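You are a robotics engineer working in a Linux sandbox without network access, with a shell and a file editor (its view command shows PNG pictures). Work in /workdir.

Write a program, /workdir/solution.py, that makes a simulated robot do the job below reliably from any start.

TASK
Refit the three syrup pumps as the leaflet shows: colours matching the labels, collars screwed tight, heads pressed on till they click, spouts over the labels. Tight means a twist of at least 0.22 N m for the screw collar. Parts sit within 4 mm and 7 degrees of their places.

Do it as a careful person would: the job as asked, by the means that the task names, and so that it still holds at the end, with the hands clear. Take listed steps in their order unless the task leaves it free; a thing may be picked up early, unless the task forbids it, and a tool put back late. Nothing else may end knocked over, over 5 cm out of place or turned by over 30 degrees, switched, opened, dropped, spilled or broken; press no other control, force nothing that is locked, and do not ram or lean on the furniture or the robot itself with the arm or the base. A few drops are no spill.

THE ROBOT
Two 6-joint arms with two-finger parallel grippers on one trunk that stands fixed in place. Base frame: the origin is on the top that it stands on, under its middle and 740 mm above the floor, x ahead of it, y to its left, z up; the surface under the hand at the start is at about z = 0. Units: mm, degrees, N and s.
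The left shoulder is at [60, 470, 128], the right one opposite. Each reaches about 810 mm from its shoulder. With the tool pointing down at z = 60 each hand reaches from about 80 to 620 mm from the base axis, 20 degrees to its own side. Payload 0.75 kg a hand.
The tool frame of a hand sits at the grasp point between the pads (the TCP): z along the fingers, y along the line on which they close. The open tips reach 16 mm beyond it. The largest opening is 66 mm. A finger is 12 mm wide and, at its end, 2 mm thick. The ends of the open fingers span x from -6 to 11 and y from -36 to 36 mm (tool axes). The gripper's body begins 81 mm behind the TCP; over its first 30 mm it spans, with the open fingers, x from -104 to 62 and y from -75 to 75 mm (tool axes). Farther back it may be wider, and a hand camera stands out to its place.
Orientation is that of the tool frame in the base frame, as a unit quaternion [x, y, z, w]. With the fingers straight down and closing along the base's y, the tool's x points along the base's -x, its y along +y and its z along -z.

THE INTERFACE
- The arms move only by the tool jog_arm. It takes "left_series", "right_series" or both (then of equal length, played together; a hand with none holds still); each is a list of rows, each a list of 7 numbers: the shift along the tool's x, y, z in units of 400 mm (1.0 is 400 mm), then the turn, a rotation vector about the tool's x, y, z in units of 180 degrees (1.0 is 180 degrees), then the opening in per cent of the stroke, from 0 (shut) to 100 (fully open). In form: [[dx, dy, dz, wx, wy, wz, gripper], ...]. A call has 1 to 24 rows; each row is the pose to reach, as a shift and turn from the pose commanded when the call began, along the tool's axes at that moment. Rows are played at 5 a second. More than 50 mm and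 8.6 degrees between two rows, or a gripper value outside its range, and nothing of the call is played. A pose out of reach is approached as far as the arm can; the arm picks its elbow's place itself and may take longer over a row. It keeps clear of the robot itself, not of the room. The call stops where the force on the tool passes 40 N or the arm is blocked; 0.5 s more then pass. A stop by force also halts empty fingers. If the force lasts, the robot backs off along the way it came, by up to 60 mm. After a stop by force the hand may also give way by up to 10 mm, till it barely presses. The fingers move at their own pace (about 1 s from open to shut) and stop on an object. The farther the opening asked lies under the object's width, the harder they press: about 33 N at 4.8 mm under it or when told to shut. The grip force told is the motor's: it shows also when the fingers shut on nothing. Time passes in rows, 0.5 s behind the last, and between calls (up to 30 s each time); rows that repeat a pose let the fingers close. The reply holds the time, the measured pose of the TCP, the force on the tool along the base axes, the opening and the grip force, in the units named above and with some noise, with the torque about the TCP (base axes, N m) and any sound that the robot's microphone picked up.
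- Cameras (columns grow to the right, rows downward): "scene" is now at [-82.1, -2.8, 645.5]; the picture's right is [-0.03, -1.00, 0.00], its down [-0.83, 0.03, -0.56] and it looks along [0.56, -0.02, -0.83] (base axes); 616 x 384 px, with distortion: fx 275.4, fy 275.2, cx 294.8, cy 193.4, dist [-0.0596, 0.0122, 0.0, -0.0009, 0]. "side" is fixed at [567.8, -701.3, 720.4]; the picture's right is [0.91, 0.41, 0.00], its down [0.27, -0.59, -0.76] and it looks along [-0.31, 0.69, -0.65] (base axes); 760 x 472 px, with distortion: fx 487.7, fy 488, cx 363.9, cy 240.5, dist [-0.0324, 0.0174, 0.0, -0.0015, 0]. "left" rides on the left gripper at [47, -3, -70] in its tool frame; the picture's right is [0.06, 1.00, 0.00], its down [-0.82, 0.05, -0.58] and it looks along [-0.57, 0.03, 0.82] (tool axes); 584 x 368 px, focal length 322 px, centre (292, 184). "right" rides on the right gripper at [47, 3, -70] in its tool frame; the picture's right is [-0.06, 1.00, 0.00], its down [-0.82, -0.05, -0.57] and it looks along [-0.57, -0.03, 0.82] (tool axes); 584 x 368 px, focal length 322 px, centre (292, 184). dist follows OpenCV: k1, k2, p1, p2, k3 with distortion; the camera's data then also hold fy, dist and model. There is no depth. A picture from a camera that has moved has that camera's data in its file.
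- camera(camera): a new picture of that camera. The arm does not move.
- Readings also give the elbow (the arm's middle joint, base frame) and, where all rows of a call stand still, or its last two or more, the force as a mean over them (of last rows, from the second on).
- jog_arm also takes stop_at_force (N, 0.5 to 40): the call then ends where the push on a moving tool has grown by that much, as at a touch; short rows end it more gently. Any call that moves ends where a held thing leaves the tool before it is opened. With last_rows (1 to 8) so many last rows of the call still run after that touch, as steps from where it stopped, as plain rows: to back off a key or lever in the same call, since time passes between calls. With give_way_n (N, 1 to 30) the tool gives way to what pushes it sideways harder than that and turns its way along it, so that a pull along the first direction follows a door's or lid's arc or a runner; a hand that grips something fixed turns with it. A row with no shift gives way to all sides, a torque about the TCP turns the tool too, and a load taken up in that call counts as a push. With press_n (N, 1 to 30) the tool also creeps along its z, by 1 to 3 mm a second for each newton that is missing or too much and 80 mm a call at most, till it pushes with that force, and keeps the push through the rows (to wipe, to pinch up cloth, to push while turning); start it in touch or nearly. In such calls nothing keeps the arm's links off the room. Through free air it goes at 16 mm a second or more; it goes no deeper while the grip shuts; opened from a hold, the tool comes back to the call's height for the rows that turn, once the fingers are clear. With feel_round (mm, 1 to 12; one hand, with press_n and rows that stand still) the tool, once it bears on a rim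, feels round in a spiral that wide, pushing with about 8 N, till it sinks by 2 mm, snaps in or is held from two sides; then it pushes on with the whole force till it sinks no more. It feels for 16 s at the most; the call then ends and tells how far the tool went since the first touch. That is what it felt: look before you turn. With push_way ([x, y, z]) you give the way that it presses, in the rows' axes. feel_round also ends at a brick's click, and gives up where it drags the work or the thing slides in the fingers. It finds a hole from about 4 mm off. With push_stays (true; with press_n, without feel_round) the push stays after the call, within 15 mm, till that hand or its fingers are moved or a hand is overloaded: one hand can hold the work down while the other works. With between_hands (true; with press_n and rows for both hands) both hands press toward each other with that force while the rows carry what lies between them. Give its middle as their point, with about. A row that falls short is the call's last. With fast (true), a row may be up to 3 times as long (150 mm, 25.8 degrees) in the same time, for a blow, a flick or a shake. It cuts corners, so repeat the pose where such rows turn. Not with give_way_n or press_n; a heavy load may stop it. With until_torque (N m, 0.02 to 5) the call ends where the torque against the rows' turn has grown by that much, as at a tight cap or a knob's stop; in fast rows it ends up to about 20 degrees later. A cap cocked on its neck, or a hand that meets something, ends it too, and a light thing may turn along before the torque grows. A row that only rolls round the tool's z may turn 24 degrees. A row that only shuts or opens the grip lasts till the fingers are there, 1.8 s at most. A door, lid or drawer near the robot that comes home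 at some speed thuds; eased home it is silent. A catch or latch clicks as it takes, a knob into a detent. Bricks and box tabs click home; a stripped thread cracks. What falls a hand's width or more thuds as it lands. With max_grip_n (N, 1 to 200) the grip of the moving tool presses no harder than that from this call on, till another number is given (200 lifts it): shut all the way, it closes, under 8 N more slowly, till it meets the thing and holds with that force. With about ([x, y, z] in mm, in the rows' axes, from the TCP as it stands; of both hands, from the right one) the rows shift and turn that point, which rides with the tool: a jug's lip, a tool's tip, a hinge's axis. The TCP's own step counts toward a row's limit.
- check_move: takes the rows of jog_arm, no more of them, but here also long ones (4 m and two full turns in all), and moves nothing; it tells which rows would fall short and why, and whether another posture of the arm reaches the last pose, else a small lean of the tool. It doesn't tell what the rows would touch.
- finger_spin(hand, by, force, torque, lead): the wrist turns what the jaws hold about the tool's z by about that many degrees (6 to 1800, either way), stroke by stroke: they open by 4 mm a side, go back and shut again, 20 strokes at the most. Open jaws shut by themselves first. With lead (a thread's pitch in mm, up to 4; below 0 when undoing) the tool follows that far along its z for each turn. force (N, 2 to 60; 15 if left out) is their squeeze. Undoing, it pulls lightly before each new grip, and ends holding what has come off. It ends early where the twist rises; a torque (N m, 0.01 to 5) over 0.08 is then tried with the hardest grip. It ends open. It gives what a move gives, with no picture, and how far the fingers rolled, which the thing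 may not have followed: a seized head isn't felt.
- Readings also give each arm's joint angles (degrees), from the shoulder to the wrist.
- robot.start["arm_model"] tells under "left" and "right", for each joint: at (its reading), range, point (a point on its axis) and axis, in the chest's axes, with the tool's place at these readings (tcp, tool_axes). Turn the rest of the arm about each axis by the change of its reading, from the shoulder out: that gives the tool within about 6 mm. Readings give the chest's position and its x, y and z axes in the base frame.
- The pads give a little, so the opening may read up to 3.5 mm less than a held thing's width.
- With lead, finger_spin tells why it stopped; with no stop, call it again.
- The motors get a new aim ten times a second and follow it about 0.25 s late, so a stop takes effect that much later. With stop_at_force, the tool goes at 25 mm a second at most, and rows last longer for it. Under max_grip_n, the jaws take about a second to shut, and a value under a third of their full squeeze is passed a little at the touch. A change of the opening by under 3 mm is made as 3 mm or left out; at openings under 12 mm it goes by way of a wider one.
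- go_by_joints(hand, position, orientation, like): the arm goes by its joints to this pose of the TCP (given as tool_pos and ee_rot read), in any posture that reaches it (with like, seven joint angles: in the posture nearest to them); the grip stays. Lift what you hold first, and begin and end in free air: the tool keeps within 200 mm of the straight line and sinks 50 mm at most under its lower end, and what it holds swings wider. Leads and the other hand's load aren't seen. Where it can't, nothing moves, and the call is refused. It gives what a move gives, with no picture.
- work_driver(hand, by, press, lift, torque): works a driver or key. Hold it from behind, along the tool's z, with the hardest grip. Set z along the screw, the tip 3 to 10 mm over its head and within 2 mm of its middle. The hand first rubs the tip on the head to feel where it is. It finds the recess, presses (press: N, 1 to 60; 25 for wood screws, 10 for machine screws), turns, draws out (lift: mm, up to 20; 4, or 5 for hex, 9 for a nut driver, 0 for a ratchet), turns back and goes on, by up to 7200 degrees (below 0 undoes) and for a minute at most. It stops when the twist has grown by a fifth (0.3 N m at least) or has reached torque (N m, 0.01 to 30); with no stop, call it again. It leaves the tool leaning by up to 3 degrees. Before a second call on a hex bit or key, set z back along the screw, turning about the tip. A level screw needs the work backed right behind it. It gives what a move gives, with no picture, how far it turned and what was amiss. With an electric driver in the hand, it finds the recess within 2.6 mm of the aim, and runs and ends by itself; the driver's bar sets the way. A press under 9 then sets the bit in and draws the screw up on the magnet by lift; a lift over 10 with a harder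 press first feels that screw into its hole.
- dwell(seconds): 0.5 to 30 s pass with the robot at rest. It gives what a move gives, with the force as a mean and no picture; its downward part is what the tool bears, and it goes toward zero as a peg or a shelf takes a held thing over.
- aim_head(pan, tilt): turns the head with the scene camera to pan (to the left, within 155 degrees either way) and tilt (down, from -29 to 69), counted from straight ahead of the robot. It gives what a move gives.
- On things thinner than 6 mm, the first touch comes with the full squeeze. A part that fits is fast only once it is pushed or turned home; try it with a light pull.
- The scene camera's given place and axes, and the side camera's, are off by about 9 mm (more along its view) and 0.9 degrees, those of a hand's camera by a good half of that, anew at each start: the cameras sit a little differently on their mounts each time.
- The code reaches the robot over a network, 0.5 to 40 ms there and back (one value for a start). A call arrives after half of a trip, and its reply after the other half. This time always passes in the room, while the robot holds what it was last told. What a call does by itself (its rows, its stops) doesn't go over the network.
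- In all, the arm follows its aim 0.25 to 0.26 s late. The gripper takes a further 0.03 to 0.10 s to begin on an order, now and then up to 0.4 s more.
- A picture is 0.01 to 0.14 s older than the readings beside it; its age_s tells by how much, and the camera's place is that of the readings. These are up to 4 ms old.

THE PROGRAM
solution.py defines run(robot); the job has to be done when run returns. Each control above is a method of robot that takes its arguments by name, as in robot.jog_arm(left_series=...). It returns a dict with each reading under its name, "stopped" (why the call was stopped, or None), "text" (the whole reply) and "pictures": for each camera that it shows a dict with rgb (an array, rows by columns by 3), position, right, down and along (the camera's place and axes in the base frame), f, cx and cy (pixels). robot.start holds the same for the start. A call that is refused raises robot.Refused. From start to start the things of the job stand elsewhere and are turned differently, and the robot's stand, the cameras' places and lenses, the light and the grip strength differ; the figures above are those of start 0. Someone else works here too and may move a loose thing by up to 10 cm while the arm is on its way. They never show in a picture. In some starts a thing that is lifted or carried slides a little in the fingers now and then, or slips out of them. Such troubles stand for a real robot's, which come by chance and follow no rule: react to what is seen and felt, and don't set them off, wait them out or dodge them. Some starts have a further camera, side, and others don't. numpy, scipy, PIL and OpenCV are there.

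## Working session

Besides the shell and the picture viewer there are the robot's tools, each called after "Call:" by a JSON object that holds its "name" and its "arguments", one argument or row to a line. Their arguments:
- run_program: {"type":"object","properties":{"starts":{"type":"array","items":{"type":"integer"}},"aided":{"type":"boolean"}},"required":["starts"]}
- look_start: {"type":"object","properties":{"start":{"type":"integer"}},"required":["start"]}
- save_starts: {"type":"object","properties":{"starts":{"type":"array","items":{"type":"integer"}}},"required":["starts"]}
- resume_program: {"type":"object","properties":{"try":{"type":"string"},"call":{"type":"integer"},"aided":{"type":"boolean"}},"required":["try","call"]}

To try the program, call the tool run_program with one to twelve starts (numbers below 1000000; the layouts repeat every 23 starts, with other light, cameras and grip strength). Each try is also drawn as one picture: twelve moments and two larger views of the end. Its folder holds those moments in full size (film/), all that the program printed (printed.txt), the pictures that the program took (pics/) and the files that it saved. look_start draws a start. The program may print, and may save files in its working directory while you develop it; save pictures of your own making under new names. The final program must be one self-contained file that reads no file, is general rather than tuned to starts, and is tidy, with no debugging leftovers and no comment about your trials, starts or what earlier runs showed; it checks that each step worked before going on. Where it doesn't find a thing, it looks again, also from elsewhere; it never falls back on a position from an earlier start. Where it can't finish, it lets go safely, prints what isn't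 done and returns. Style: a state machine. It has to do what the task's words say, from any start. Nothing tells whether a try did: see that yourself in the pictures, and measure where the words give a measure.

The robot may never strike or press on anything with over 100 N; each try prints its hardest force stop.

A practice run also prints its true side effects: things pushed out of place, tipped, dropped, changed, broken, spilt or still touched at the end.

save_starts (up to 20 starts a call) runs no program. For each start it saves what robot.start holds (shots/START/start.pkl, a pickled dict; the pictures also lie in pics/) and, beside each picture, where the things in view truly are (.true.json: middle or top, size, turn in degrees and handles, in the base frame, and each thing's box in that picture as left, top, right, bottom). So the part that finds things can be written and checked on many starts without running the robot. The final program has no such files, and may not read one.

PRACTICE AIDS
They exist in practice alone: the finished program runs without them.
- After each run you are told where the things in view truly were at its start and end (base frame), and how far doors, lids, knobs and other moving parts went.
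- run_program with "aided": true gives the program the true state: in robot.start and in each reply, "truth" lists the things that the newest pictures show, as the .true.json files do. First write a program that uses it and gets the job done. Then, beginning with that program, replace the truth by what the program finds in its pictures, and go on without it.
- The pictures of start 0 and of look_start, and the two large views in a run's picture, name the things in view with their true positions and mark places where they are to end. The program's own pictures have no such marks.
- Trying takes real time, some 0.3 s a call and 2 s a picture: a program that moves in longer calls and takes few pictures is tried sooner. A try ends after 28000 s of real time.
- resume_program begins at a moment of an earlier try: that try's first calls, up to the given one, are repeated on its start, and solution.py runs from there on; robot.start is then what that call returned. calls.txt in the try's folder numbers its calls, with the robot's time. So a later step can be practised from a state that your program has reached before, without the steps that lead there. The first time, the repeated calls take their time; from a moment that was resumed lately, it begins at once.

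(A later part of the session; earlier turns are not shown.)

```bash
cd /workdir && cat src/20_arm.py src/30_cell.py
```

```text
# ---------------------------------------------------------------- moving one arm

FRICTION = rad([0.20, 0.16, 0.48, 0.06, 0.16, 0.22])     # how far each joint trails its command
SHOULDER_FRICTION = rad([0, 0.0012, 0, 0, 0, 0])         # and how much farther for each mm of the wrist's reach
SAG = rad([0.0, 0.8, 0.6, 0.0, 0.0, 0.0])
COMPLIANCE = rad([0.22, 0.22, 0.22, 0.55, 0.55, 0.55]) / 1000     # per N mm
STROKE = 66.0
TUCKED = rad([0, -22, 88, 0, 112, 0])
SPREAD = 18.0                               # how much wider than a part the fingers open
AIM = unit(np.array([-0.39, 0.0, 0.92]))    # the hand camera's line of sight just past the fingertips


class Setback(Exception):
    """A step did not work out."""


class Arm:
    """One arm. Poses are true poses: the readings, corrected by what calibration has found."""

    def __init__(self, robot, side):
        self.robot, self.side = robot, side
        self.kin = Kinematics(robot.start, side)
        self.calibration = Calibration(self.kin)
        self.lead = np.zeros(6)
        self.opening = STROKE
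        self.held, self.width, self.load = None, 0.0, np.zeros((0, 3))
        self.shunned = []       # postures that have not worked out
        self.read(robot.start)
        self.lens = View(robot.start["pictures"][side])
        self.calibration.note_mount(self.joints, self.lens.pose)

    def read(self, reply):
        coarse = rad(np.array(reply[self.side + "_joint angles"])[JOINTS])
        jac = self.kin.jacobian(coarse)[:3]
        miss = np.array(reply[self.side + "_tool_pos"]) - self.kin.forward(coarse).at
        self.joints = coarse + np.linalg.solve(jac.T @ jac + np.eye(6) * 4e4, jac.T @ miss)
        self.gap = reply[self.side + "_finger_gap"]
        self.force = np.array(reply[self.side + "_wrist_force"])
        self.twist = -np.array(reply[self.side + "_torque"]) @ self.kin.forward(self.joints).axes[:, 2]
        self.stopped, self.text = reply.get("stopped"), reply.get("text", "")

    def pose(self):
        return self.calibration.tool(self.joints)

    def solve(self, tool):
        q = self.kin.inverse(self.calibration.base.inverse() * tool)
        if q is None or self.kin.margin(q - self.calibration.offsets) < rad(1.5):
            return None
        return q - self.calibration.offsets

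    def body(self, q, gap, loaded=True):
        """The balls of the hand with its load, of the forearm, and of the upper arm."""
        tcp, axes, (shoulder, _, elbow, wrist, _, _), joint_axes = self.kin.frames(q + self.calibration.offsets)
        load = Pose(tcp, axes)(self.load if loaded else self.load[:0])
        hand = np.vstack([hand_balls(Pose(tcp, axes), gap), np.c_[load, np.ones(len(load))]])
        crook = shoulder + rot_of(-joint_axes[1] * np.arctan2(UPPER_ARM[0], UPPER_ARM[2])) @ unit(elbow - shoulder) * 300
        parts = hand, balls(elbow, wrist, 32, 7), balls(shoulder, crook, (45, 32), 7)
        return [np.c_[self.calibration.base(part[:, :3]), part[:, 3]] for part in parts]

    def mounted(self, view, tool, gap):
        """The view as this hand's camera has it from a tool pose, with the fingers in its way."""
        view.tool, view.pose, view.clear = tool, tool * self.calibration.mount, np.ones_like(view.clear)
        hide_fingers(view, tool, gap)
        return view

    def look(self):
        view = View(self.robot.camera(camera=self.side)["pictures"][self.side])
        view.arm, view.reported = self, view.pose
        self.calibration.note_mount(self.joints, view.reported)
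        return self.mounted(view, self.calibration.tool(self.calibration.joints_of(view.reported, self.joints)), self.gap)

    def outlook(self):
        """What the camera can see past the fingers and their load, in the tool frame."""
        view = self.mounted(copy.copy(self.lens), Pose(), max(self.gap, self.opening))
        view.hide(self.load)
        return view

    def friction(self, q):
        return FRICTION + SHOULDER_FRICTION * norm((self.kin.frames(q)[2][3] - self.kin.shoulder)[:2])

    def jog(self, rows, **options):
        rows = [[*row, 100 * self.opening / STROKE] for row in np.array(rows, float).tolist()]
        self.read(self.robot.jog_arm(**{self.side + "_series": rows}, **options))

    def play(self, path, pressing=False, **options):
        """One call through a list of joint vectors, each joint led by its friction."""
        command = self.joints + self.lead - SAG
        into = self.kin.forward(command).inverse()
        rows, last, before = [], self.joints, self.joints
        lead = np.clip(self.lead, -self.friction(last), self.friction(last))
        for q in path:
            moving = abs(q - last) > rad(0.025)
            lead, last = np.where(moving, self.friction(q) * np.sign(q - last), lead), np.where(moving, q, last)
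            for between in self.spaced(command, [q + lead - SAG], 48, 8.3):
                step = into * self.kin.forward(between)
                rows.append([*(step.at / 400), *(vec_of(step.axes) / np.pi)])
            command = q + lead - SAG
        self.jog(rows, **options)
        behind, friction = command + SAG - self.joints, self.friction(self.joints)
        if self.stopped:
            self.lead = np.zeros(6)
        elif pressing:
            self.lead = behind
        else:
            sliding = (self.joints - before) * np.sign(lead) > rad(0.12)
            self.lead = np.where(sliding, lead, np.clip(behind, -friction, friction))

    def spaced(self, start, corners, length, turn=6.0):
        """The joint-space path through the corners, cut into steps of this length and turn at most."""
        path = []
        for a, b in zip([start] + corners[:-1], corners):
            moves = [self.kin.jacobian(a + (b - a) * s) @ (b - a) for s in np.linspace(0, 1, 2 + int(4 * norm(b - a)))]
            count = int(max(max(norm(move[:3]) / length, norm(move[3:]) / rad(turn)) for move in moves)) + 1
            path += [a + (b - a) * (k + 1) / count for k in range(count)]
        return path

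    def follow(self, path):
        for k in range(0, len(path), 19):
            stretch = path[k:k + 19]
            self.play(stretch + stretch[-1:])
            if "left the tool" in self.text:
                raise Setback(f"the {self.side} hand lost its load")
            short = norm(self.kin.forward(stretch[-1]).at - self.kin.forward(self.joints).at)
            if self.stopped or "out of reach" in self.text and short > 6:
                self.shunned += [self.joints, path[-1]]
                raise Setback(f"the {self.side} arm didn't get there: {self.stopped or 'out of reach'}")

    def line(self, tool, step):
        """Joint vectors along the straight line to a tool pose."""
        start = self.pose()
        twist = start.twist_to(tool)
        count = int(max(norm(twist[:3]) / step, norm(twist[3:]) / rad(5))) + 1
        path = [self.solve(start.moved(twist * (k + 1) / count)) for k in range(count)]
        if any(q is None for q in path) or abs(np.diff([self.joints] + path, axis=0)).max() > rad(45):
            raise Setback(f"the {self.side} arm can't reach along a line")
        return path

    def glide(self, tool, step=10.0):
        self.follow(self.line(tool, step))

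    def land(self, tool, point=PAD, tolerance=1.0):
        """Glide slowly, and again while a point of the tool is off its place."""
        for _ in range(3):
            self.glide(tool, 4)
            if norm((tool(point) - self.pose()(point)) * [1, 1, 0.4]) < tolerance:
                return

    def probe(self, tool, force):
        """Glide until a touch with this force; tells whether there was one."""
        path = self.line(tool, 5)
        for k in range(0, len(path), 20):
            self.play(path[k:k + 20], stop_at_force=force)
            if self.stopped:
                return True
        return False

    def press(self, point, force):
        """Press straight down with a point of the tool, which is in touch; then ease off. Tells whether it clicked."""
        q = self.joints
        bend = COMPLIANCE * (self.kin.jacobian(q + self.calibration.offsets, point)[:3].T @ (-force * UP))
        self.play([q + bend * share for share in (0.2, 0.4, 0.6, 0.8, 1, 1, 1)], pressing=True)
        heard = self.text
        self.play([self.joints] * 2)
        return any(sound in heard + self.text for sound in ("snap", "click"))

    def roll(self, by, sink=0.0, step=8.0, **options):
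        """Turn about the tool's z by some degrees, while sinking along it."""
        count = int(abs(by) / step) + 1
        shares = np.r_[np.arange(1, count + 1) / count, 1]
        self.jog(np.outer(shares, [0, 0, sink / 400, 0, 0, by / 180]), **options)
        self.lead[5] = self.friction(self.joints)[5] * np.sign(by) * self.kin.signs[5]

    def rolled(self):
        return deg(self.joints[5] * self.kin.signs[5])

    def grip(self, opening):
        """Move the fingers alone."""
        self.opening, before = opening, self.joints
        self.jog(np.zeros((3, 6)))
        self.lead = self.lead + before - self.joints

    def close_on(self, width):
        """Shut the fingers; tells whether they have met something of this width."""
        self.width = width
        self.grip(0)
        return self.holds()

    def holds(self):
        return -4.5 < self.gap - self.width < 3.5 and self.gap > 2

    def hold(self, kind, pose):
        """Record the pose in the tool frame of the part that is held."""
        self.held, self.load = pose, pose(kind.shape.skin)

    def let_go(self):
        self.held, self.load = None, self.load[:0]
        if self.opening < self.gap + 5:
            self.grip(min(max(self.gap, self.width) + SPREAD, STROKE))


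# ---------------------------------------------------------------- both arms about the station

def best_of(choices, cost):
    """The least cost and its choice; (inf, None) if there is no finite one."""
    return min([(np.inf, None)] + [(cost(choice), choice) for choice in choices], key=first)


class Cell:
    """Both arms, the station and other obstacles, and ways between these."""

    def __init__(self, robot):
        self.robot = robot
        self.arms = [Arm(robot, side) for side in ("left", "right")]
        self.obstacles, self.leaflet = Obstacles(), Obstacles()
        self.obstacles.put("table", block(Pose(), 5000, -100, 0))
        self.obstacles.put("robot", post((0, 0), 52, 75), *[post(arm.kin.shoulder, 104, 22) for arm in self.arms], *[
            block(Pose(arm.kin.shoulder * [1, 1, 0] - [140, 0, 0]), (70, 50), -100, 90, 20) for arm in self.arms])
        self.parked = {arm: np.vstack([MAST_BALLS, *arm.body(TUCKED, STROKE)]) for arm in self.arms}
        self.station = None
        self.fitted = {colour: [NECK] for colour in COLOURS}
        self.head_mount = Pose()
        self.random = np.random.default_rng(0)

    def other(self, arm):
        return self.arms[arm is self.arms[0]]

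    def clearances(self, arm, q, gap, spared=(), loaded=True, others=None):
        """The arm's distances from the obstacles and the robot, and that from where a leaflet may stand."""
        hand, forearm, upper = arm.body(q, gap, loaded)
        moving = np.vstack([hand, forearm])
        everything = np.vstack([moving, upper])
        own = np.vstack([upper, balls(arm.kin.shoulder * [1, 1, 0.2], arm.kin.shoulder * [1, 1, 0.7], 62, 3)])
        return (np.r_[self.obstacles.gaps(moving, spared), ball_gap(hand, own) - 44,
                      ball_gap(moving, self.parked[self.other(arm)] if others is None else others),
                      2 * (SIDE_WALLS - abs(everything[:, 1]) - everything[:, 3]).min()],
                self.leaflet.gaps(hand)[0] if self.station else np.inf)

    def unease(self, arm, tool, gap, spared=(), least=0.0, loaded=False):
        """How awkward a tool pose is; infinite if it is out of reach or collides."""
        q = arm.solve(tool)
        if q is None:
            return np.inf
        clearances, leaflet = self.clearances(arm, q, gap, spared, loaded)
        if clearances.min() < least:
            return np.inf
        return (np.sum(np.maximum(0, least + 20 - clearances) ** 2) / 100 + max(0, 10 - leaflet) / 15
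                + max(0, 8 - deg(arm.kin.margin(q))) / 3 + (max(0, 46 - deg(q[2])) / 6) ** 2
                + (q[3] / rad(35)) ** 2 + (q[5] / rad(130)) ** 2
                + sum(4 * np.exp(-(norm(q - shunned) / rad(30)) ** 2) for shunned in arm.shunned))

    def travel(self, arm, goal, margin=15.0):
        """Go to a posture through free air, by the first way that is clear; with less room to spare if need be."""
        other, gap = self.other(arm), max(arm.gap, arm.opening)
        others = np.vstack([MAST_BALLS, *other.body(other.joints, max(other.gap, other.opening))])

        def slack(q):
            clearances, leaflet = self.clearances(arm, q, gap, others=others)
            return np.r_[clearances, leaflet + margin]

        def tucked(q, share):
            return q + (TUCKED - q) * [0, 1, 1, 1, 1, 0] * share

        def free(vias, care):
            """Whether a way keeps the margin from everything, or gains it steadily from what is near at its ends."""
            path = arm.spaced(arm.joints, vias + [goal], 12)
            for k in self.random.permutation(len(path)):
                near = [gaps - 1.5 + 1.8 * care * steps for gaps, steps in zip(ends, (k + 1, len(path) - 1 - k))]
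                needed = np.minimum(np.minimum(*near), 7 + (margin - 7) * care)
                needed[-1] -= 30 * (1 - care)
                if (slack(path[k]) < needed).any():
                    return False
            return True

        ends = slack(arm.joints), slack(goal)
        ways = [[tucked(arm.joints + (goal - arm.joints) * at, share) for at in places] for share, places in (
            (0, ()), (0.15, (0.5,)), (0.15, (0, 1)), (0.3, (0.5,)), (0.3, (0, 1)), (0.6, (0, 1)), (1, (0, 1)))]
        for care, attempt in itertools.product((1, 0.5, 0), range(150)):
            vias = ways[attempt] if attempt < len(ways) else [
                tucked(q, self.random.random()) + self.random.normal(0, 0.2, 6) for q in (arm.joints, goal)]
            if all(arm.kin.margin(q) > rad(2) for q in vias) and free(vias, care):
                note("way", care, attempt) if care < 1 else None
                return arm.follow(arm.spaced(arm.joints, vias + [goal], 36))
        raise Setback(f"the {arm.side} arm has no free way")

    def park(self, arm):
        if abs(arm.joints - TUCKED).max() > rad(5):
            self.travel(arm, TUCKED)

    def go(self, arm, tool, alone=True):
        """Bring the tool to a pose; unless both are needed, with the other arm out of the way."""
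        q = arm.solve(tool)
        if q is None:
            raise Setback(f"the {arm.side} arm can't reach")
        if alone:
            self.park(self.other(arm))
        self.travel(arm, q)

    def withdraw(self, arm):
        """Rise until the hand and its load are clear of everything."""
        for height in range(0, 140, 10):
            q = arm.solve(raised(arm.pose(), height))
            if q is not None and self.clearances(arm, q, arm.gap)[0].min() > 12:
                return arm.glide(raised(arm.pose(), height), 6) if height else None

    def viewpoint(self, arm, target, distance, axes):
        """The tool pose from which the camera has the target before it at this distance."""
        return Pose(target - axes @ (AIM * distance + arm.calibration.mount.at), axes)

    def look_at(self, points, distance, beginning=35.0, unlike=(), tilts=(-15, 0, 20)):
        """A picture of these points, by the arm that sees them best and from another side than some other views.
        None if there is no such viewpoint. What is as near to the points as beginning doesn't count as hiding them."""
        def cost(choice):
            arm, tool = choice
            unease = self.unease(arm, tool, STROKE, least=12)
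            if unease == np.inf:
                return unease
            eye = tool(arm.calibration.mount.at)
            shown = self.obstacles.in_sight(eye, points, beginning) & outlooks[arm].showing(tool.inverse()(points))
            alike = [ramp(unit(eye - target) @ unit(view.pose.at - target), 0.7, 1) for view in unlike]
            return (unease + 15 * (1 - shown.mean()) + 10 * sum(alike) + 0.5 * abs(arm.solve(tool) - arm.joints).max()
                    if shown.mean() > 0.3 else np.inf)

        target = points.mean(0)
        outlooks = {arm: arm.mounted(copy.copy(arm.lens), Pose(), STROKE) for arm in self.arms}
        _, choice = best_of([(arm, self.viewpoint(arm, target, distance, tool_down(rad(yaw), rad(tilt))))
                             for arm in self.arms for yaw in range(0, 360, 20) for tilt in tilts], cost)
        if choice:
            arm, tool = choice
            arm.opening = STROKE
            try:
                self.go(arm, tool)
                return arm.look()
            except Setback as setback:
                print(f"look_at: {setback}")
                self.withdraw(arm)

    def scene_view(self):
        for arm in self.arms:
            self.park(arm)
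        view = View(self.robot.camera(camera="scene")["pictures"]["scene"])
        view.pose = view.pose * self.head_mount
        for arm in self.arms:
            view.hide_balls(np.vstack(arm.body(arm.joints, STROKE)))
        return view

    def find_station(self):
        """Look for the station with the head camera, in other directions too if need be."""
        for pan in (None, 0, 45, -45):
            if pan is not None:
                self.robot.aim_head(pan=pan, tilt=55)
            view = self.scene_view()
            finds = [scan(view, station_shape, turned(Pose(place), 180, 5), grid(25, 5))
                     for place in peaks(view, "green", STATION_TOP, DISC_RADIUS, 3)]
            score, pose = max(finds, key=first, default=(0, None))
            if score > 0.3:
                return self.set_station(Fit([view], station_shape, pose, freedom((10, 10, 0), (0, 0, 5)), (4, 3, 2)).pose)
        raise Setback("the station is nowhere to be seen")

    def past_pumps(self, view):
        """A copy of a view in which the robot and what stands on the station are hidden."""
        view = view.fork()
        mast = MAST_BALLS if view.arm else MAST_BALLS[:8]
        view.hide_balls(np.vstack([mast, [0, 0, 30, 55]] + [np.r_[arm.kin.shoulder[:2], 40, 75] for arm in self.arms]))
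        for arm in self.arms:
            if arm is not view.arm:
                view.hide_balls(np.vstack(arm.body(arm.joints, arm.gap)))
        for colour, kinds in self.fitted.items():
            for kind in kinds:
                skin = self.seat(colour, kind.seat)(kind.shape.skin)
                view.hide(skin[skin[:, 2] >= STATION_TOP - 2])
        return view

    def hide_station(self, view):
        view.hide(self.station(np.array(list(itertools.product(*zip(-STATION_HALF - 2, STATION_HALF + 2), (0, STATION_TOP))))))

    def track_station(self, view):
        """Correct the station's place from a hand's view; tells whether it may still be about there."""
        view = self.past_pumps(view)
        _, pose = scan(view, station_shape, [Pose(self.station.at * [1, 1, 0], self.station.axes)], grid(9, 1.5))
        fit = Fit([view], station_shape, pose, freedom((3, 3, 1), (0, 0, 1)), (5, 3, 2, 2))
        note("station", fit.count, fit.quality, self.station.twist_to(fit.pose) * [1, 1, 1, 0, 0, 57.3])
        if fit.count > 30 and fit.quality > 0.3:
            self.set_station(fit.pose)
        return fit.quality > 0.3 or fit.shown < 45

    def set_station(self, pose):
        self.station = pose
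        self.obstacles.put("station", block(pose, STATION_HALF, -100, STATION_TOP))
        self.leaflet.put("leaflet", block(pose * Pose([215, -50, 130], rot_y(rad(-60))), (160, 280), -999, 0))
        for colour, kinds in self.fitted.items():
            self.obstacles.put(colour, *[one for kind in kinds for one in blocks_of(kind, self.seat(colour, kind.seat))])

    def seat(self, colour, height):
        """A part's pose on a pump, with its foot at this height and its x over the label."""
        return self.station * Pose(NECKS[colour] + height * UP, rot_z(np.pi))

    def calibration_postures(self, arm, count):
        """Postures that see the station, as unlike each other as may be; the first one sees it from afar."""
        heading = bearing(self.station.at - arm.kin.shoulder)
        choices = []
        for _ in range(600):
            y, yaw, tilt, lean, roll, distance = self.random.uniform([-70, -60, -5, -10, -45, 170], [70, 60, 35, 10, 45, 290])
            axes = tool_down(heading + rad(yaw), rad(tilt)) @ rot_of([rad(lean), 0, 0]) @ rot_z(rad(roll))
            tool = self.viewpoint(arm, self.station([0, y, NECK_TOP]), distance, axes)
            q = arm.solve(tool)
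            if q is not None and arm.kin.margin(q) > rad(4) and q[2] > rad(30):
                clearances, leaflet = self.clearances(arm, q, STROKE)
                if clearances.min() > 45 and leaflet > 0:
                    choices.append((q, distance - abs(y)))
        if len(choices) < count:
            raise Setback(f"the {arm.side} arm can't look at the station")
        postures = np.array([q for q, _ in choices])
        chosen = [int(np.argmax([overview for _, overview in choices]))]
        while len(chosen) < count:
            apart = norm((postures[:, None] - postures[chosen]) / postures.std(0), axis=2).min(1)
            chosen.append(int(np.argmax(apart)))
        order = chosen[:1]
        while len(order) < count:
            order.append(min(set(chosen) - set(order), key=lambda k: abs(postures[k] - postures[order[-1]]).max()))
        return postures[order]

    def calibrate(self, arm):
        """Learn how far the arm and its camera are from their readings, from many views of the station."""
        calibration, pictures = arm.calibration, []
        self.park(self.other(arm))
        for q in self.calibration_postures(arm, 14):
            self.travel(arm, q, 40)
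            view = arm.look()
            view.clear[:] = 1
            pictures.append(view.rgb)
            fit = Fit([view], bare_station_shape, coarse_station(view, self.station, 90), freedom(30, 8), (12, 8, 5, 3, 2, 2))
            if fit.count > 120 and fit.quality > 0.4:
                calibration.sightings.append((view.reported, arm.joints, *calibration.sighting(view, fit)))
                calibration.solve(self.station)
        if len(calibration.sightings) < 8:
            raise Setback(f"the {arm.side} camera doesn't see the station well enough")
        view.develop(np.quantile(pictures, 0.7, axis=0))
        view.pose = calibration.mount
        fit = Fit([view], finger_shape(arm.gap), Pose(), freedom(3, 1))
        if fit.quality > 0.6:
            calibration.fingers = calibration.sighting(view, fit)
        rest = calibration.solve(self.station)
        note("calibrated", arm.side, len(calibration.sightings), fit.quality, rest, deg(calibration.offsets))

    def anchor(self):
        """Put the station where the two calibrated arms say that it stands, and set the head camera right by it."""
        seen = [arm.calibration.base(arm.kin.shoulder) for arm in self.arms]
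        true = [arm.kin.shoulder for arm in self.arms]
        turn = rot_z(wrap(bearing(true[0] - true[1]) - bearing(seen[0] - seen[1])))
        self.set_station(Pose((np.mean(true, 0) - turn @ np.mean(seen, 0)) * [1, 1, 0], turn) * self.station)
        for arm in self.arms:
            arm.calibration.solve(self.station)
        view = self.scene_view()
        fit = Fit([view], bare_station_shape, coarse_station(view, self.station, 20), freedom(10, 1), (5, 3, 2, 2))
        if fit.quality > 0.3:
            self.head_mount = self.head_mount * view.pose.inverse() * self.station * fit.pose.inverse() * view.pose
        note("anchored", self.station.at, deg(bearing(self.station.axes[:, 0])), fit.quality)
```

```bash
cd /workdir && cat src/34_stock.py src/40_plan.py; cat dev/logger.py | head -80
```

```text
# ---------------------------------------------------------------- finding the parts

LOOSE_KINDS = (COLLAR, *HEADS.values())
NEAR = 430.0        # from farther off, a camera doesn't make out a small part
TILE = 80.0


class Thing:
    """A part that has been seen: standing in a holder, standing loose, or astray in any pose."""

    def __init__(self, kind, pose, holder=None, astray=False):
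        self.kind, self.pose, self.holder, self.astray = kind, pose, holder, astray
        self.shape = kind.stored if holder else kind.shape
        self.lift = kind.lift if holder else 35.0
        self.least_fit = 0.15 if astray and kind is SPRING else 0.35

    def middle(self):
        return self.pose(self.shape.middle)

    def alike(self):
        """The poses that it may be taken to have: either end of a spring will do for its top."""
        over = self.pose * Pose(2 * self.shape.middle, rot_y(np.pi))
        return [self.pose, over] if self.kind is SPRING and self.astray else [self.pose]

    def fit(self, views, guess, reaches=(4, 3, 2)):
        spread = (freedom((2, 2, 1.2), 4, pivot=guess.axes @ self.shape.middle) if self.astray
                  else freedom((2.5, 2.5, 0.2 if self.kind is SPRING else 1.0), (0, 0, 4.5)))
        return Fit(views, self.kind.seated if self.holder else self.shape, guess, spread, reaches)

    def sighted(self, view, ways=np.eye(3)[:2]):
        """Look for it from near by, shifted along two ways: its pose, or None if it isn't about where it was."""
        guesses = turned(self.pose, 30, 7.5) if self.shape.spout and not self.astray else [self.pose]
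        shifts = grid(9 if self.astray else 15, 1.5, ways)
        score, pose = scan([view], self.shape, guesses, shifts, likeness, 0.015 * self.astray * norm(shifts, axis=1))
        if self.shape.spout and not self.astray:
            pose = spout_seen(view, self.kind, pose) or pose
        fit = self.fit([view], pose)
        note("sighted", score, fit.quality, self.pose.twist_to(fit.pose) * [1, 1, 1, 57.3, 57.3, 57.3])
        return fit.pose if score > 0.3 and fit.quality > self.least_fit else None


def likeness(views, shape, pose, shifts, slack=1.2):
    """For each shift: how like a part the views are, by its edges and by its tone."""
    lines, slack = (shape.coils, max(slack, 1.0)) if shape.coils else (shape, slack)
    scores = [by_grain(view, lines, pose, shifts, slack) for view in views]
    return np.mean(scores + [by_tone(view, shape, pose, shifts, 1.6) for view in views if shape.tone], 0)


def tipped(pose, pivot, angle):
    """A pose, and those that are turned from it by an angle each way round a point of its own."""
    turns = np.vstack([np.zeros(3), np.eye(3), -np.eye(3)]) * angle
    return [(pose * Pose(pivot)).moved(np.r_[0, 0, 0, turn]) * Pose(-pivot) for turn in turns]


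def fitted_astray(views, kind, guess):
    """A part that is fitted to the views in all directions, and its likeness."""
    thing = Thing(kind, guess, astray=True)
    thing.pose = thing.fit(views, guess).pose
    return likeness(views, kind.shape, thing.pose, NO_SHIFT, 0.3)[0], thing


def located(views, kind, place):
    """The likeliest pose of a part that has come to rest about a place, perhaps leaning: a likeness, and the thing."""
    finds, fineness = [], min(1, 70 / kind.shape.height)
    shifts = np.vstack([grid(25 if kind.shape.spout else 15, 2.5) + height * UP for height in (0, 6.5, 13)])
    for rest in kind.rests:
        _, pose = scan(views, kind.shape, [Pose(place) * pose for pose in rest], shifts, likeness)
        for step in (12, 8, 5, 3):
            guesses = tipped(pose, kind.shape.middle, rad(step) * fineness)
            _, pose = scan(views, kind.shape, guesses, grid(2, 1, np.eye(3)) * step / 8, likeness)
        finds.append(fitted_astray(views, kind, pose))
    note("located", kind.name, [(round(score, 2), int(deg(np.arccos(thing.pose.axes[2, 2])))) for score, thing in finds])
    return max(finds, key=first)


def head_on_plunger(view, kind, seat):
    """The pose of a head on its plunger, whether it is on straight or not; None if the view doesn't show it."""
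    body = kind.shape.spoutless()
    shifts = grid(3, 1) + np.arange(-3, 12, 1.0)[:, None, None] * UP
    guesses = tipped(seat, -10 * UP, rad(10))
    tolls = np.array([[0.05 * (k > 0)] for k in range(len(guesses))]) + 0.01 * norm(shifts, axis=2).ravel()
    score, pose = scan(view, body, guesses, shifts.reshape(-1, 3), by_grain, tolls)
    pose = spout_seen(view, kind, pose, 0.45) if score > 0.4 else None
    note("head", score)
    return pose and Fit([view], kind.shape, pose, freedom(1, 3), (3, 2, 2)).pose


def in_hand(view, kind, grip, pose):
    """Look for a held part, which may have slid along its axis or tipped between the pads: a score, and its pose."""
    view = view.fork()
    view.clear[:] = 1
    gripped = pose * grip.frame
    side, up = view.tool.axes[:, 1], gripped.axes[:, 2]
    across = unit(np.cross(side, up))
    axes = np.array([across, np.cross(up, across), up])
    pivot, tilts = Pose(gripped.at), np.arange(-15, 15.1, 1.5)
    guesses = [pivot * Pose(axes=rot_of(side * rad(tilt))) * pivot.inverse() * pose for tilt in tilts]
    sideways, slide = ((0,), 7) if kind is SPRING else ((-0.5, 0, 0.5), 14)
    shifts = np.array(list(itertools.product(np.arange(-3, 3.1, 0.5), sideways, np.arange(-slide, slide + 0.1, 0.7))))
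    tolls = 0.015 * shifts[:, 0] ** 2 + 0.008 * np.hypot(2, tilts[:, None]) + 0.02 * np.log1p(shifts[:, 2] ** 2)
    score, found = scan(view, kind.shape, guesses, shifts @ axes, by_coils if kind is SPRING else by_grain, tolls)
    spread = freedom((0.5, 0.3, 1), (0.5, 1.5, 3), axes.T, gripped.at - pose.at)
    return score, found if kind is SPRING else Fit([view], kind.shape, found, spread, (3, 2, 2)).pose


class Stock:
    """The holders and parts that have been seen; each is an obstacle, too."""

    def __init__(self, cell):
        self.cell = cell
        self.holders = {}
        self.certain = set()    # the holders whose places are beyond doubt
        self.things = []
        self.mirages = []       # places where a part seemed to be, and wasn't
        self.fallen = {}        # for each kind that has been lost, where

    def of(self, kind):
        return [thing for thing in self.things if thing.kind is kind]

    def next_of(self, kind):
        """The things that may be taken next. The stand's middle barrel comes last: an end one would tip the light stand."""
        things = self.of(kind)
        return [thing for thing in things
                if thing.holder is not STAND or norm((thing.pose.at - self.holders[STAND].at)[:2]) > 30] or things

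    def add(self, thing):
        for old in [old for old in self.things if old is thing or norm(old.middle() - thing.middle()) < 15]:
            self.drop(old)
        if thing.astray:
            lowest = min(thing.pose(thing.shape.skin), key=lambda point: point[2])
            thing.pose = raised(thing.pose, np.clip(-self.cell.obstacles.distances(lowest[None]).min(), 0, 5))
        self.things.append(thing)
        self.cell.obstacles.put(thing, *blocks_of(thing.kind, thing.pose))

    def drop(self, thing):
        if thing in self.things:
            self.things.remove(thing)
            self.cell.obstacles.put(thing)

    def doubts(self, place):
        return sum(norm((place - mirage)[:2]) < 25 for mirage in self.mirages)

    def elsewhere(self, holder, pose):
        """Whether a pose is another than the holder's recorded one."""
        old = self.holders.get(holder)
        return not old or norm(old.at - pose.at) > 10 or abs(old.axes[:, 0] @ pose.axes[:, 1]) > 0.1

    def put_holder(self, holder, pose):
        """Record where a holder stands; if that is a new place, what it holds has to be looked at again."""
        if self.elsewhere(holder, pose):
            self.empty(holder)
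        self.holders[holder] = pose
        low, high = holder.shape.low, holder.shape.high
        self.cell.obstacles.put(holder, *[block(pose * Pose((a + b) / 2), (b - a)[:2] / 2, -100, (b - a)[2] / 2)
                                          for a, b in zip(low, high)])

    def empty(self, holder):
        self.certain.discard(holder)
        for thing in [thing for thing in self.things if thing.holder is holder]:
            self.drop(thing)

    def track_holder(self, view, holder, span=8):
        """Correct a holder's place from a hand's view; tells what share of its edges is still about there."""
        pose, shifts = self.holders[holder], grid(span, span / 4)
        _, pose = scan(view, holder.shape, turned(pose, span / 2, span / 4), shifts, tolls=0.005 * norm(shifts, axis=1))
        fit = Fit([view], holder.shape, pose, freedom((3, 3, 0.5), (0, 0, 2)), (5, 3, 2))
        note("holder", holder.name, fit.count, fit.quality, fit.pose.at - self.holders[holder].at)
        if fit.quality > 0.6 and fit.count > 20:
            self.put_holder(holder, Pose(fit.pose.at * [1, 1, 0], fit.pose.axes))
        return fit.quality

    def take_in(self, view):
        """Record the holders and the standing parts that a view shows."""
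        view = self.cell.past_pumps(view)
        self.cell.hide_station(view)
        self.take_in_holders(view)
        for holder, pose in self.holders.items():
            if norm(pose.at - view.pose.at) < NEAR:
                self.take_in_slots(view, holder, pose)
        for thing in self.things:
            if thing.holder:
                hide_thing(view, thing)
        for kind in LOOSE_KINDS:
            if kind not in self.fallen:
                self.take_in_loose(view, kind)

    def take_in_holders(self, view):
        finds = {holder: [scan(view, holder.shape, turned(Pose(place), 90, 6), grid(45, 5))
                          for place in peaks(view, "blue", holder.top * 0.6, 60, 3)] + [(0.0, None)]
                 for holder in (STAND, BOARD)}
        pairs = [pair for pair in itertools.product(*finds.values())
                 if not (pair[0][1] and pair[1][1]) or norm(pair[0][1].at - pair[1][1].at) > 95]
        for holder, (score, pose) in zip(finds, max(pairs, key=lambda pair: sum(max(find[0], 0.4) for find in pair))):
            if score > 0.4:
                fit = Fit([view], holder.shape, pose, freedom((5, 5, 1), (0, 0, 4)), (6, 4, 3, 2))
                note("see", holder.name, score, fit.quality, fit.pose.at, deg(bearing(fit.pose.axes[:, 0])))
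                likely = (holder not in self.certain and norm(fit.pose.at - self.holders.get(holder, fit.pose).at) < 130
                          or not self.elsewhere(holder, fit.pose))
                if score * fit.quality > 0.58:
                    self.put_holder(holder, fit.pose)
                    self.certain.add(holder)
                elif likely and fit.quality > 0.4:
                    self.put_holder(holder, fit.pose)

    def take_in_slots(self, view, holder, pose):
        finds = []
        for place, kind in holder.slots:
            thing = Thing(kind, Pose(pose.at * [1, 1, 0], pose.axes) * Pose(place), holder)
            score, thing.pose = scan(view, thing.shape, [thing.pose], grid(4, 1))
            if score - 0.2 * self.doubts(thing.middle()) > 0.4:
                finds.append((score, place[1], thing))
        note("slots", [(thing.kind.name, round(float(score), 2)) for score, _, thing in finds])
        springless_rows = {row for _, row, thing in finds if thing.kind is not SPRING}
        for _, row, thing in sorted(finds, key=first):
            if thing.kind is not SPRING or row not in springless_rows:
                self.add(thing)

    def take_in_loose(self, view, kind):
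        finds = []
        places = peaks(view, kind.shape.tone, kind.shape.height / 2, kind.shape.radii.max(), 24)
        for place in places[self.cell.obstacles.distances(places + 3 * UP, ("table", *self.things)).min(0) > 5][:10]:
            thing = Thing(kind, Pose(place))
            guesses = turned(thing.pose, 180, 15) if kind.shape.spout else [thing.pose]
            score, pose = scan(view, kind.shape, guesses, grid(12, max(1.5, norm(place - view.pose.at) / 300)))
            if score > 0.45 and not self.doubts(pose.at):
                pose = kind.shape.spout and spout_seen(view, kind, pose) or pose
                fit = thing.fit([view], pose)
                note("see", kind.name, score, fit.quality, fit.pose.at, deg(bearing(fit.pose.axes[:, 0])))
                if fit.quality > 0.35 and (kind is COLLAR or not view.arm or spout_seen(view, kind, fit.pose)):
                    finds.append((score, Thing(kind, fit.pose)))
        for _, thing in sorted(finds, key=first)[-3 if kind is COLLAR else -1:]:
            for old in self.of(kind) if kind is not COLLAR else ():
                self.drop(old)
            self.add(thing)

    def past_things(self, view):
        """A copy of a view in which all that is known is hidden, except for the station and the holders."""
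        view = self.cell.past_pumps(view)
        for thing in self.things:
            hide_thing(view, thing)
        return view

    def ground(self, places):
        """The height of the surface at these places on which a part may lie: the table, or the top of something."""
        return STATION_TOP * (self.cell.obstacles.distances(places * [1, 1, 0] + (STATION_TOP - 6) * UP).min(0) < 0)

    def hints(self, view, kind):
        """The places at which a view seems to show a part of a kind in whatever pose, the likeliest first."""
        view, finds = self.past_things(view), []
        toned = cv2.dilate(view.tone(kind.shape.tone) * view.clear, DISC, iterations=3) if kind.shape.tone else view.clear
        for level in (STATION_TOP, 0.0):
            for tile in table_places(TILE) + level * UP:
                shifts = grid(TILE / 2, 2.5)
                points = tile + shifts + 10 * UP
                shifts = shifts[view.showing(points) & (sample(toned, view.project(points)[:, None])[:, 0] > 0.5)
                                & (norm(points - view.pose.at, axis=1) < NEAR)]
                shifts = shifts[self.ground(tile + shifts) == level] if len(shifts) else shifts
                if len(shifts) > 7:
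                    guesses = [Pose(tile) * pose for rest in kind.rests for pose in rest]
                    score, pose = scan([view], kind.shape, guesses, shifts, likeness)
                    if score > 0.2:
                        score, thing = fitted_astray([view], kind, pose)
                        finds.append((score - 0.15 * self.doubts(thing.middle()), thing.middle() * [1, 1, 0] + level * UP))
            self.cell.hide_station(view)
        note("hints", kind.name, [(round(score, 2), place.round()) for score, place in sorted(finds, key=first)[:-4:-1]])
        return [place for score, place in sorted(finds, key=first, reverse=True) if score > kind.least - 0.06]

    def inspect(self, kind, place):
        """Look closely at a place from several sides; tells whether a part of this kind is there, and records it."""
< truncated lines 272-273 >
...while len(views) < 3:
            view = self.cell.look_at(place + grid(10, 10) + 12 * UP, 150, 15, views)
            if not view:
                break
            views.append(self.past_things(view))
            score, thing = located(views, kind, place)
            place = np.r_[thing.middle()[:2], place[2]]
            if score < kind.least - 0.1:
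                break
        note("inspected", place, score)
        if score > kind.least:
            self.add(thing)
        else:
            self.mirages.append(place)
        return score > kind.least

    def views(self, kind, around):
        """Ever more views in which a kind of part may be found: from the head, of its holder, and of the whole table."""
        cell, views = self.cell, []
        yield cell.scene_view()
        for distance, (holder, pose) in itertools.product((230, 280), list(self.holders.items())):
            if kind in holder.kinds:
                view = cell.look_at(pose(np.array([(x, y, holder.top + 10) for (x, y, _), _ in holder.slots])), distance, 35, views)
                if view:
                    views.append(view)
                    yield view
        unseen = table_places(30)
        unseen = unseen[np.argsort(norm(unseen - around * [1, 1, 0], axis=1))]
        unseen[:, 2] = self.ground(unseen) + 16
        unseen = unseen[cell.obstacles.distances(unseen).min(0) > 0]
        while len(unseen):
            view = cell.look_at(unseen[norm(unseen - unseen[0], axis=1) < 50], 260, 10)
            seen = np.zeros(len(unseen), bool)
            if view:
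                yield view
                seen = cell.obstacles.in_sight(view.pose.at, unseen, 10) & (norm(unseen - view.pose.at, axis=1) < NEAR - 50)
                for shift in grid(15, 30):
                    seen &= view.showing(unseen + shift)
            unseen = unseen[1:][~seen[1:]]


def hide_thing(view, thing):
    view.hide(thing.pose(1.15 * (thing.shape.skin - thing.shape.middle) + thing.shape.middle))


def table_places(step):
    return np.array([[x, y, 0.0] for x in np.arange(-60, 580, step) for y in np.arange(-560, 561, step)])


# ---------------------------------------------------------------- choosing a grasp

APPROACH = 45.0     # how far behind a grasp the hand stops to look
HOVER = 14.0        # how far over its entry a part is brought through free air
TURNS = rad(np.arange(-180, 180, 10))
SPOUT_TURNS = [turn for turn in TURNS if abs(np.sin(turn)) < 0.66]
MEETINGS = [Pose([x, 0, z], rot_y(rad(lean))) for x, z in ((240, 320), (200, 400), (280, 400), (190, 470))
            for lean in (-45, -20, 0)]


class Berth:
    """Where a part is let go, how far above that it first meets something, and the obstacles that it may touch there."""

    def __init__(self, pose, lead_in, spared=(), astray=False):
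        self.pose, self.lead_in, self.spared, self.astray = pose, lead_in, spared, astray


class Grasp:
    """An arm, one of a part's grips, the fingers' opening before it, and the tool's pose in the part's frame."""

    def __init__(self, arm, grip, turn, pitch, spread=SPREAD):
        self.arm, self.grip, self.opening = arm, grip, grip.width + spread
        axes = grip.frame.axes @ tool_down(turn, pitch)
        self.tool = Pose(grip.frame.at - axes @ PAD, axes)


def summed(costs):
    """The sum of costs that are worked out one by one, up to the first infinite one."""
    total = 0.0
    for cost in costs:
        total += cost
        if total == np.inf:
            break
    return total


def cheapest(priced, extra, patience=60):
    """Of (cost, choice) pairs, the one that is best with an extra cost; patience limits the feasible ones tried."""
    best = (np.inf, None)
    for cost, choice in sorted(priced, key=first):
        if cost >= best[0] or not patience:
            break
        cost += extra(choice)
        patience -= cost < np.inf
        best = min(best, (cost, choice), key=first)
    return best


def pick_cost(cell, grasp, thing):
    tool = thing.pose * grasp.tool
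    spared = (thing,) if grasp.grip is thing.kind.grip else ()
    return summed(cell.unease(grasp.arm, pose, grasp.opening, allowed, -1.0 * thing.astray) for pose, allowed in (
        (tool, spared), (backed(tool, 15), spared), (backed(tool, APPROACH), (thing,)), (raised(tool, thing.lift), (thing,))))


def place_cost(cell, grasp, berth, tool):
    return summed(cell.unease(grasp.arm, pose, grasp.opening, berth.spared)
                  for pose in (raised(tool, berth.lead_in + HOVER + 5), tool, backed(tool, APPROACH)))


def placings(cell, kind, berth):
    """The grasps in which a part can be put into a berth, as (cost, grasp)."""
    priced = []
    for arm, pitch in itertools.product(cell.arms, rad(np.arange(0, 45, 5))):
        grasps = [Grasp(arm, kind.grip, turn, pitch) for turn in (SPOUT_TURNS if kind.shape.spout else TURNS)]
        costs = np.array([place_cost(cell, grasp, berth, berth.pose * grasp.tool) for grasp in grasps])
        costs = (costs if kind.shape.spout else np.full_like(costs, costs.min())) + (pitch / rad(18)) ** 2
        priced += [(cost, grasp) for cost, grasp in zip(costs, grasps) if cost < np.inf]
    return priced


def plan_move(cell, thing, placings):
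    """The easiest grasp in which a thing can be both picked up and placed: its cost, and the grasp."""
    return cheapest(placings, lambda grasp: pick_cost(cell, grasp, thing), 120)


def free_spots(cell, around, spared=()):
    """Places on the table with room for a part and the fingers round it, the handiest first."""
    places = np.array([[x, y, 20.0] for x in range(80, 420, 30) for y in range(-420, 421, 30)])
    room = np.minimum(cell.obstacles.distances(places, ("table", *spared)).min(0), cell.leaflet.distances(places)[0] + 18)
    remote = abs(places[:, 1] - around[1] / 2) + 0.3 * abs(places[:, 0] - 200) + 3 * np.maximum(0, 75 - room)
    return (places * [1, 1, 0])[[k for k in np.argsort(remote) if room[k] > 50]]


def open_spot(cell, grasp, thing):
    """The easiest berth on the table for a thing, as it lies now and in this grasp: the cost, and the berth."""
    lying = Pose(axes=thing.pose.axes)
    lying.at = -lying(thing.shape.middle) * [1, 1, 0] - lying(thing.shape.skin)[:, 2].min() * UP
    spots = [Berth(Pose(place, rot_z(turn)) * lying, 0, (thing,), astray=True)
             for place in free_spots(cell, thing.pose.at, (thing,))[:18:3] for turn in TURNS[::3]]
    return best_of(spots, lambda spot: place_cost(cell, grasp, spot, spot.pose * grasp.tool))


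def plan_relay(cell, thing, berth, final):
    """A way to a berth in two moves, by a free spot on the table: the cost, the first grasp, and the spot."""
    plans = [(np.inf, None, None)]
    if thing.pose.axes[2, 2] > 0.9 and thing.kind is not BARREL:
        for place in free_spots(cell, (berth.pose.at + thing.pose.at) / 2, (thing,))[:12:2]:
            spot = Berth(Pose(place, berth.pose.axes), 0, (thing,))
            onward, _ = plan_move(cell, Thing(thing.kind, spot.pose), final)
            if onward < min(plans, key=first)[0]:
                cost, grasp = plan_move(cell, thing, placings(cell, thing.kind, spot))
                plans.append((cost + onward + 8, grasp, spot))
    return min(plans, key=first)


def hands_gap(giving, taking):
    """The least distance between the hands while one closes in on a part and the other then leaves it."""
    return min(ball_gap(hand_balls(holding.tool, holding.grip.width), hand_balls(backed(moving.tool, back), moving.opening))
               for holding, moving in ((giving, taking), (taking, giving)) for back in (0, 15, 35))


def plan_meeting(cell, giving, final):
    """How a part that is held in one grasp gets into the other hand: the cost, that hand's grasp, and the part's pose."""
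    def crowding(taking):
        gap = hands_gap(giving, taking)
        angle = np.arccos(np.clip(giving.tool.axes[:, 2] @ taking.tool.axes[:, 2], -1, 1))
        return max(0, 12 - gap) ** 2 / 10 + ((angle - rad(95)) / rad(25)) ** 2 if gap > 2 else np.inf

    def poses(taking):
        """The part at each meeting place, with both tools leaning alike toward each other."""
        ways = giving.tool.axes[:, 2], taking.tool.axes[:, 2]
        across, up = unit(ways[1] - ways[0]) * np.sign(giving.arm.kin.shoulder[1]), -unit(ways[0] + ways[1])
        axes = np.array([np.cross(across, up), across, up])
        return [meeting * Pose(-axes @ taking.grip.frame.at, axes) for meeting in MEETINGS]

    priced = [(cost + crowding(taking), taking) for cost, taking in final if taking.arm is not giving.arm]
    cost, choice = cheapest(
        [(cost, (taking, pose)) for cost, taking in sorted(priced, key=first)[:8] if cost < np.inf for pose in poses(taking)],
        lambda choice: summed(cell.unease(grasp.arm, backed(choice[1] * grasp.tool, back), grasp.opening, least=12) / 2
                              for back in (0, APPROACH) for grasp in (giving, choice[0])))
    return cost, *(choice or (None, None))


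def pickups(cell, thing, grips):
    """The grasps in which a thing that is astray can be picked up, as (cost, grasp)."""
    grasps = [Grasp(arm, grip, turn, pitch, 10.0) for arm in cell.arms for grip in grips
              for turn in TURNS for pitch in rad(np.arange(-180, 180, 15)) if thing.astray]
    return [(pick_cost(cell, grasp, thing), grasp) for grasp in grasps if (thing.pose * grasp.tool).axes[2, 2] < -0.62]


def plan_direct(cell, thing, berth, final):
    return *plan_move(cell, thing, final), None


def plan_handover(cell, thing, berth, final):
    """A way to a berth through both hands, beginning with one of the thing's other grips."""
    cost, grasp = cheapest(pickups(cell, thing, thing.kind.other_grips), lambda grasp: plan_meeting(cell, grasp, final)[0], 12)
    return cost + 12, grasp, None


def plan_clearing(cell, thing, berth, final):
    """A way to lay a thing down in the open, from where there is little room round it."""
    plans = [(np.inf, None, None)]
    for cost, grasp in sorted(pickups(cell, thing, [thing.kind.grip, *thing.kind.other_grips]), key=first)[:5]:
        onward, spot = open_spot(cell, grasp, thing)
        plans.append((cost + onward + 40, grasp, spot))
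    return min(plans, key=first)


def plan(cell, things, berth):
    """Which thing to bring to a berth and how: the cost, the grasp, a spot to set it down on first, and the thing."""
    final, plans = placings(cell, things[0].kind, berth), [(np.inf, None, None, things[0], things[0].pose)]
    for good_enough, way in ((0, plan_direct), (18, plan_relay), (30, plan_handover), (50, plan_clearing)):
        if min(plans, key=first)[0] > good_enough:
            for thing in things:
                for thing.pose in thing.alike():
                    plans.append((*way(cell, thing, berth, final), thing, thing.pose))
    cost, grasp, spot, thing, thing.pose = min(plans, key=first)
    return cost, grasp, spot, thing


import pickle, time, os, traceback
np.set_printoptions(precision=1,suppress=True,linewidth=200)
class Logged:
    """dev only: logs the calls; pickles as nothing"""
    def __init__(s,r):
        s.r=r; s.start=r.start; s.Refused=r.Refused; s.log=[]; s.t0=time.time(); s.n=0; s.views=[]; s.tag=''; s.job=''; s.out=open('notes.txt','w'); s.last={}; s.truth=[]
    def __getattr__(s,n):
        if n.startswith('__'): raise AttributeError(n)
        def f(**kw):
            rep=getattr(s.r,n)(**kw); s.n+=1; s.last=rep if n!='camera' else s.last; s.truth=rep.get('truth') or s.truth
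            s.log.append((s.n,n,kw,{k:v for k,v in rep.items() if k!='pictures'}))
            for l in rep.get('text','').split('\n'):
                if l.startswith(('heard','stopped')) and 'as much as was asked' not in l or 'reach' in l: note('>>',l[:150])
            return rep
        return f
    def save(s):
        pickle.dump(s.log,open('log.pkl','wb')); pickle.dump(s.views,open('views.pkl','wb')); print('calls',s.n,'real %.0f'%(time.time()-s.t0),'cpu %.0f'%time.process_time()); s.out.close()
def note(*a):
    print(ROBOT.n,*['%.2f'%x if isinstance(x,(float,np.floating)) else x for x in a],file=ROBOT.out,flush=True)
def _pp(p): return p and (p.at.copy(),p.axes.copy())
_look=Arm.look
def _logged_look(self):
    v=_look(self); m=ROBOT.machine
    ROBOT.views.append(dict(n=ROBOT.n,side=self.side,jpg=cv2.imencode('.png',v.rgb)[1] if 0 else None,pose=_pp(v.pose),tool=_pp(v.tool),gap=self.gap,tag=ROBOT.tag,job=ROBOT.job,
        held=_pp(self.held),station=_pp(m.cell.station),focal=v.focal,centre=v.centre,thing=_pp(m.thing and m.thing.pose),pic=sum(e[1]=='camera' for e in ROBOT.log))); return v
Arm.look=_logged_look
def held_log(m,v): pass
class _P(pickle.Pickler):
    def persistent_id(s,o):
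        if isinstance(o,Logged): return 'ROBOT'
        if isinstance(o,type) and globals().get(o.__name__) is o and o.__module__==Arm.__module__: return 'G:'+o.__name__
        if isinstance(o,View): return 'NONE'
        if isinstance(o,(Kind,Holder,Solid)):
            for k,v in NAMED.items():
                if v is o: return 'N:'+k
NAMED={}
for _k in(NECK,BARREL,SPRING,COLLAR,*PLUNGERS.values(),*HEADS.values()):
    NAMED[_k.name]=_k
    for _a in('shape','stored','seated'): NAMED[_k.name+'.'+_a]=getattr(_k,_a)
NAMED.update(stand=STAND,board=BOARD)
class _U(pickle.Unpickler):
    def persistent_load(s,p): return ROBOT if p=='ROBOT' else None if p=='NONE' else NAMED[p[2:]] if p[0]=='N' else globals()[p[2:]]
def enter(m,state):
    ROBOT.tag=state.__name__; ROBOT.job=m.jobs and (m.kind.name,m.colour); note('==',ROBOT.tag,*(ROBOT.job if ROBOT.tag=='choose' else ()))
    if ROBOT.tag=='approach' and m.thing.astray:
        c=m.thing.middle(); T=[t for t in ROBOT.truth if m.kind.name.split()[-1] in t['name']]
        t=min(T,key=lambda t:norm(np.array(t['centre'])-c),default=None); note('stray',c,deg(np.arccos(m.thing.pose.axes[2,2])),'truth',t and (t['centre'],t['tilt']))
    if ROBOT.tag in('choose','recover','screw','check') and ROBOT.n:
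        m.resume=ROBOT.tag
        with open(f'state{ROBOT.n}.pkl','wb') as f: _P(f).dump(m)
_print=print
def print(*a,**k):
    if 'file' not in k and not ROBOT.out.closed: note('!!',*a)
    _print(*a,**k)
_run=Refit.run
def _run2(m,state):  # dev only: show unexpected exceptions
    m.troubles=(Setback,ROBOT.Refused); _run(m,state)
Refit.run=_run2
def run(robot):
    global ROBOT
    ROBOT=robot=Logged(robot)
    try:
        if os.path.exists('/workdir/dev/resume.txt') and robot.start['time']>0:
            run_,n=open('/workdir/dev/resume.txt').read().split(); m=_U(open(f'/workdir/runs/{run_}/state{n}.pkl','rb')).load(); robot.n=int(n)
            st=pickle.load(open('/workdir/shots/0/start.pkl','rb'))
            for a in m.cell.arms: a.lens=View(st['pictures'][a.side])
            robot.machine=m; m.run(getattr(m,m.resume))
        else: m=robot.machine=Refit(robot); m.run(m.prepare)
    except Exception: traceback.print_exc()
    finally: robot.save()
```

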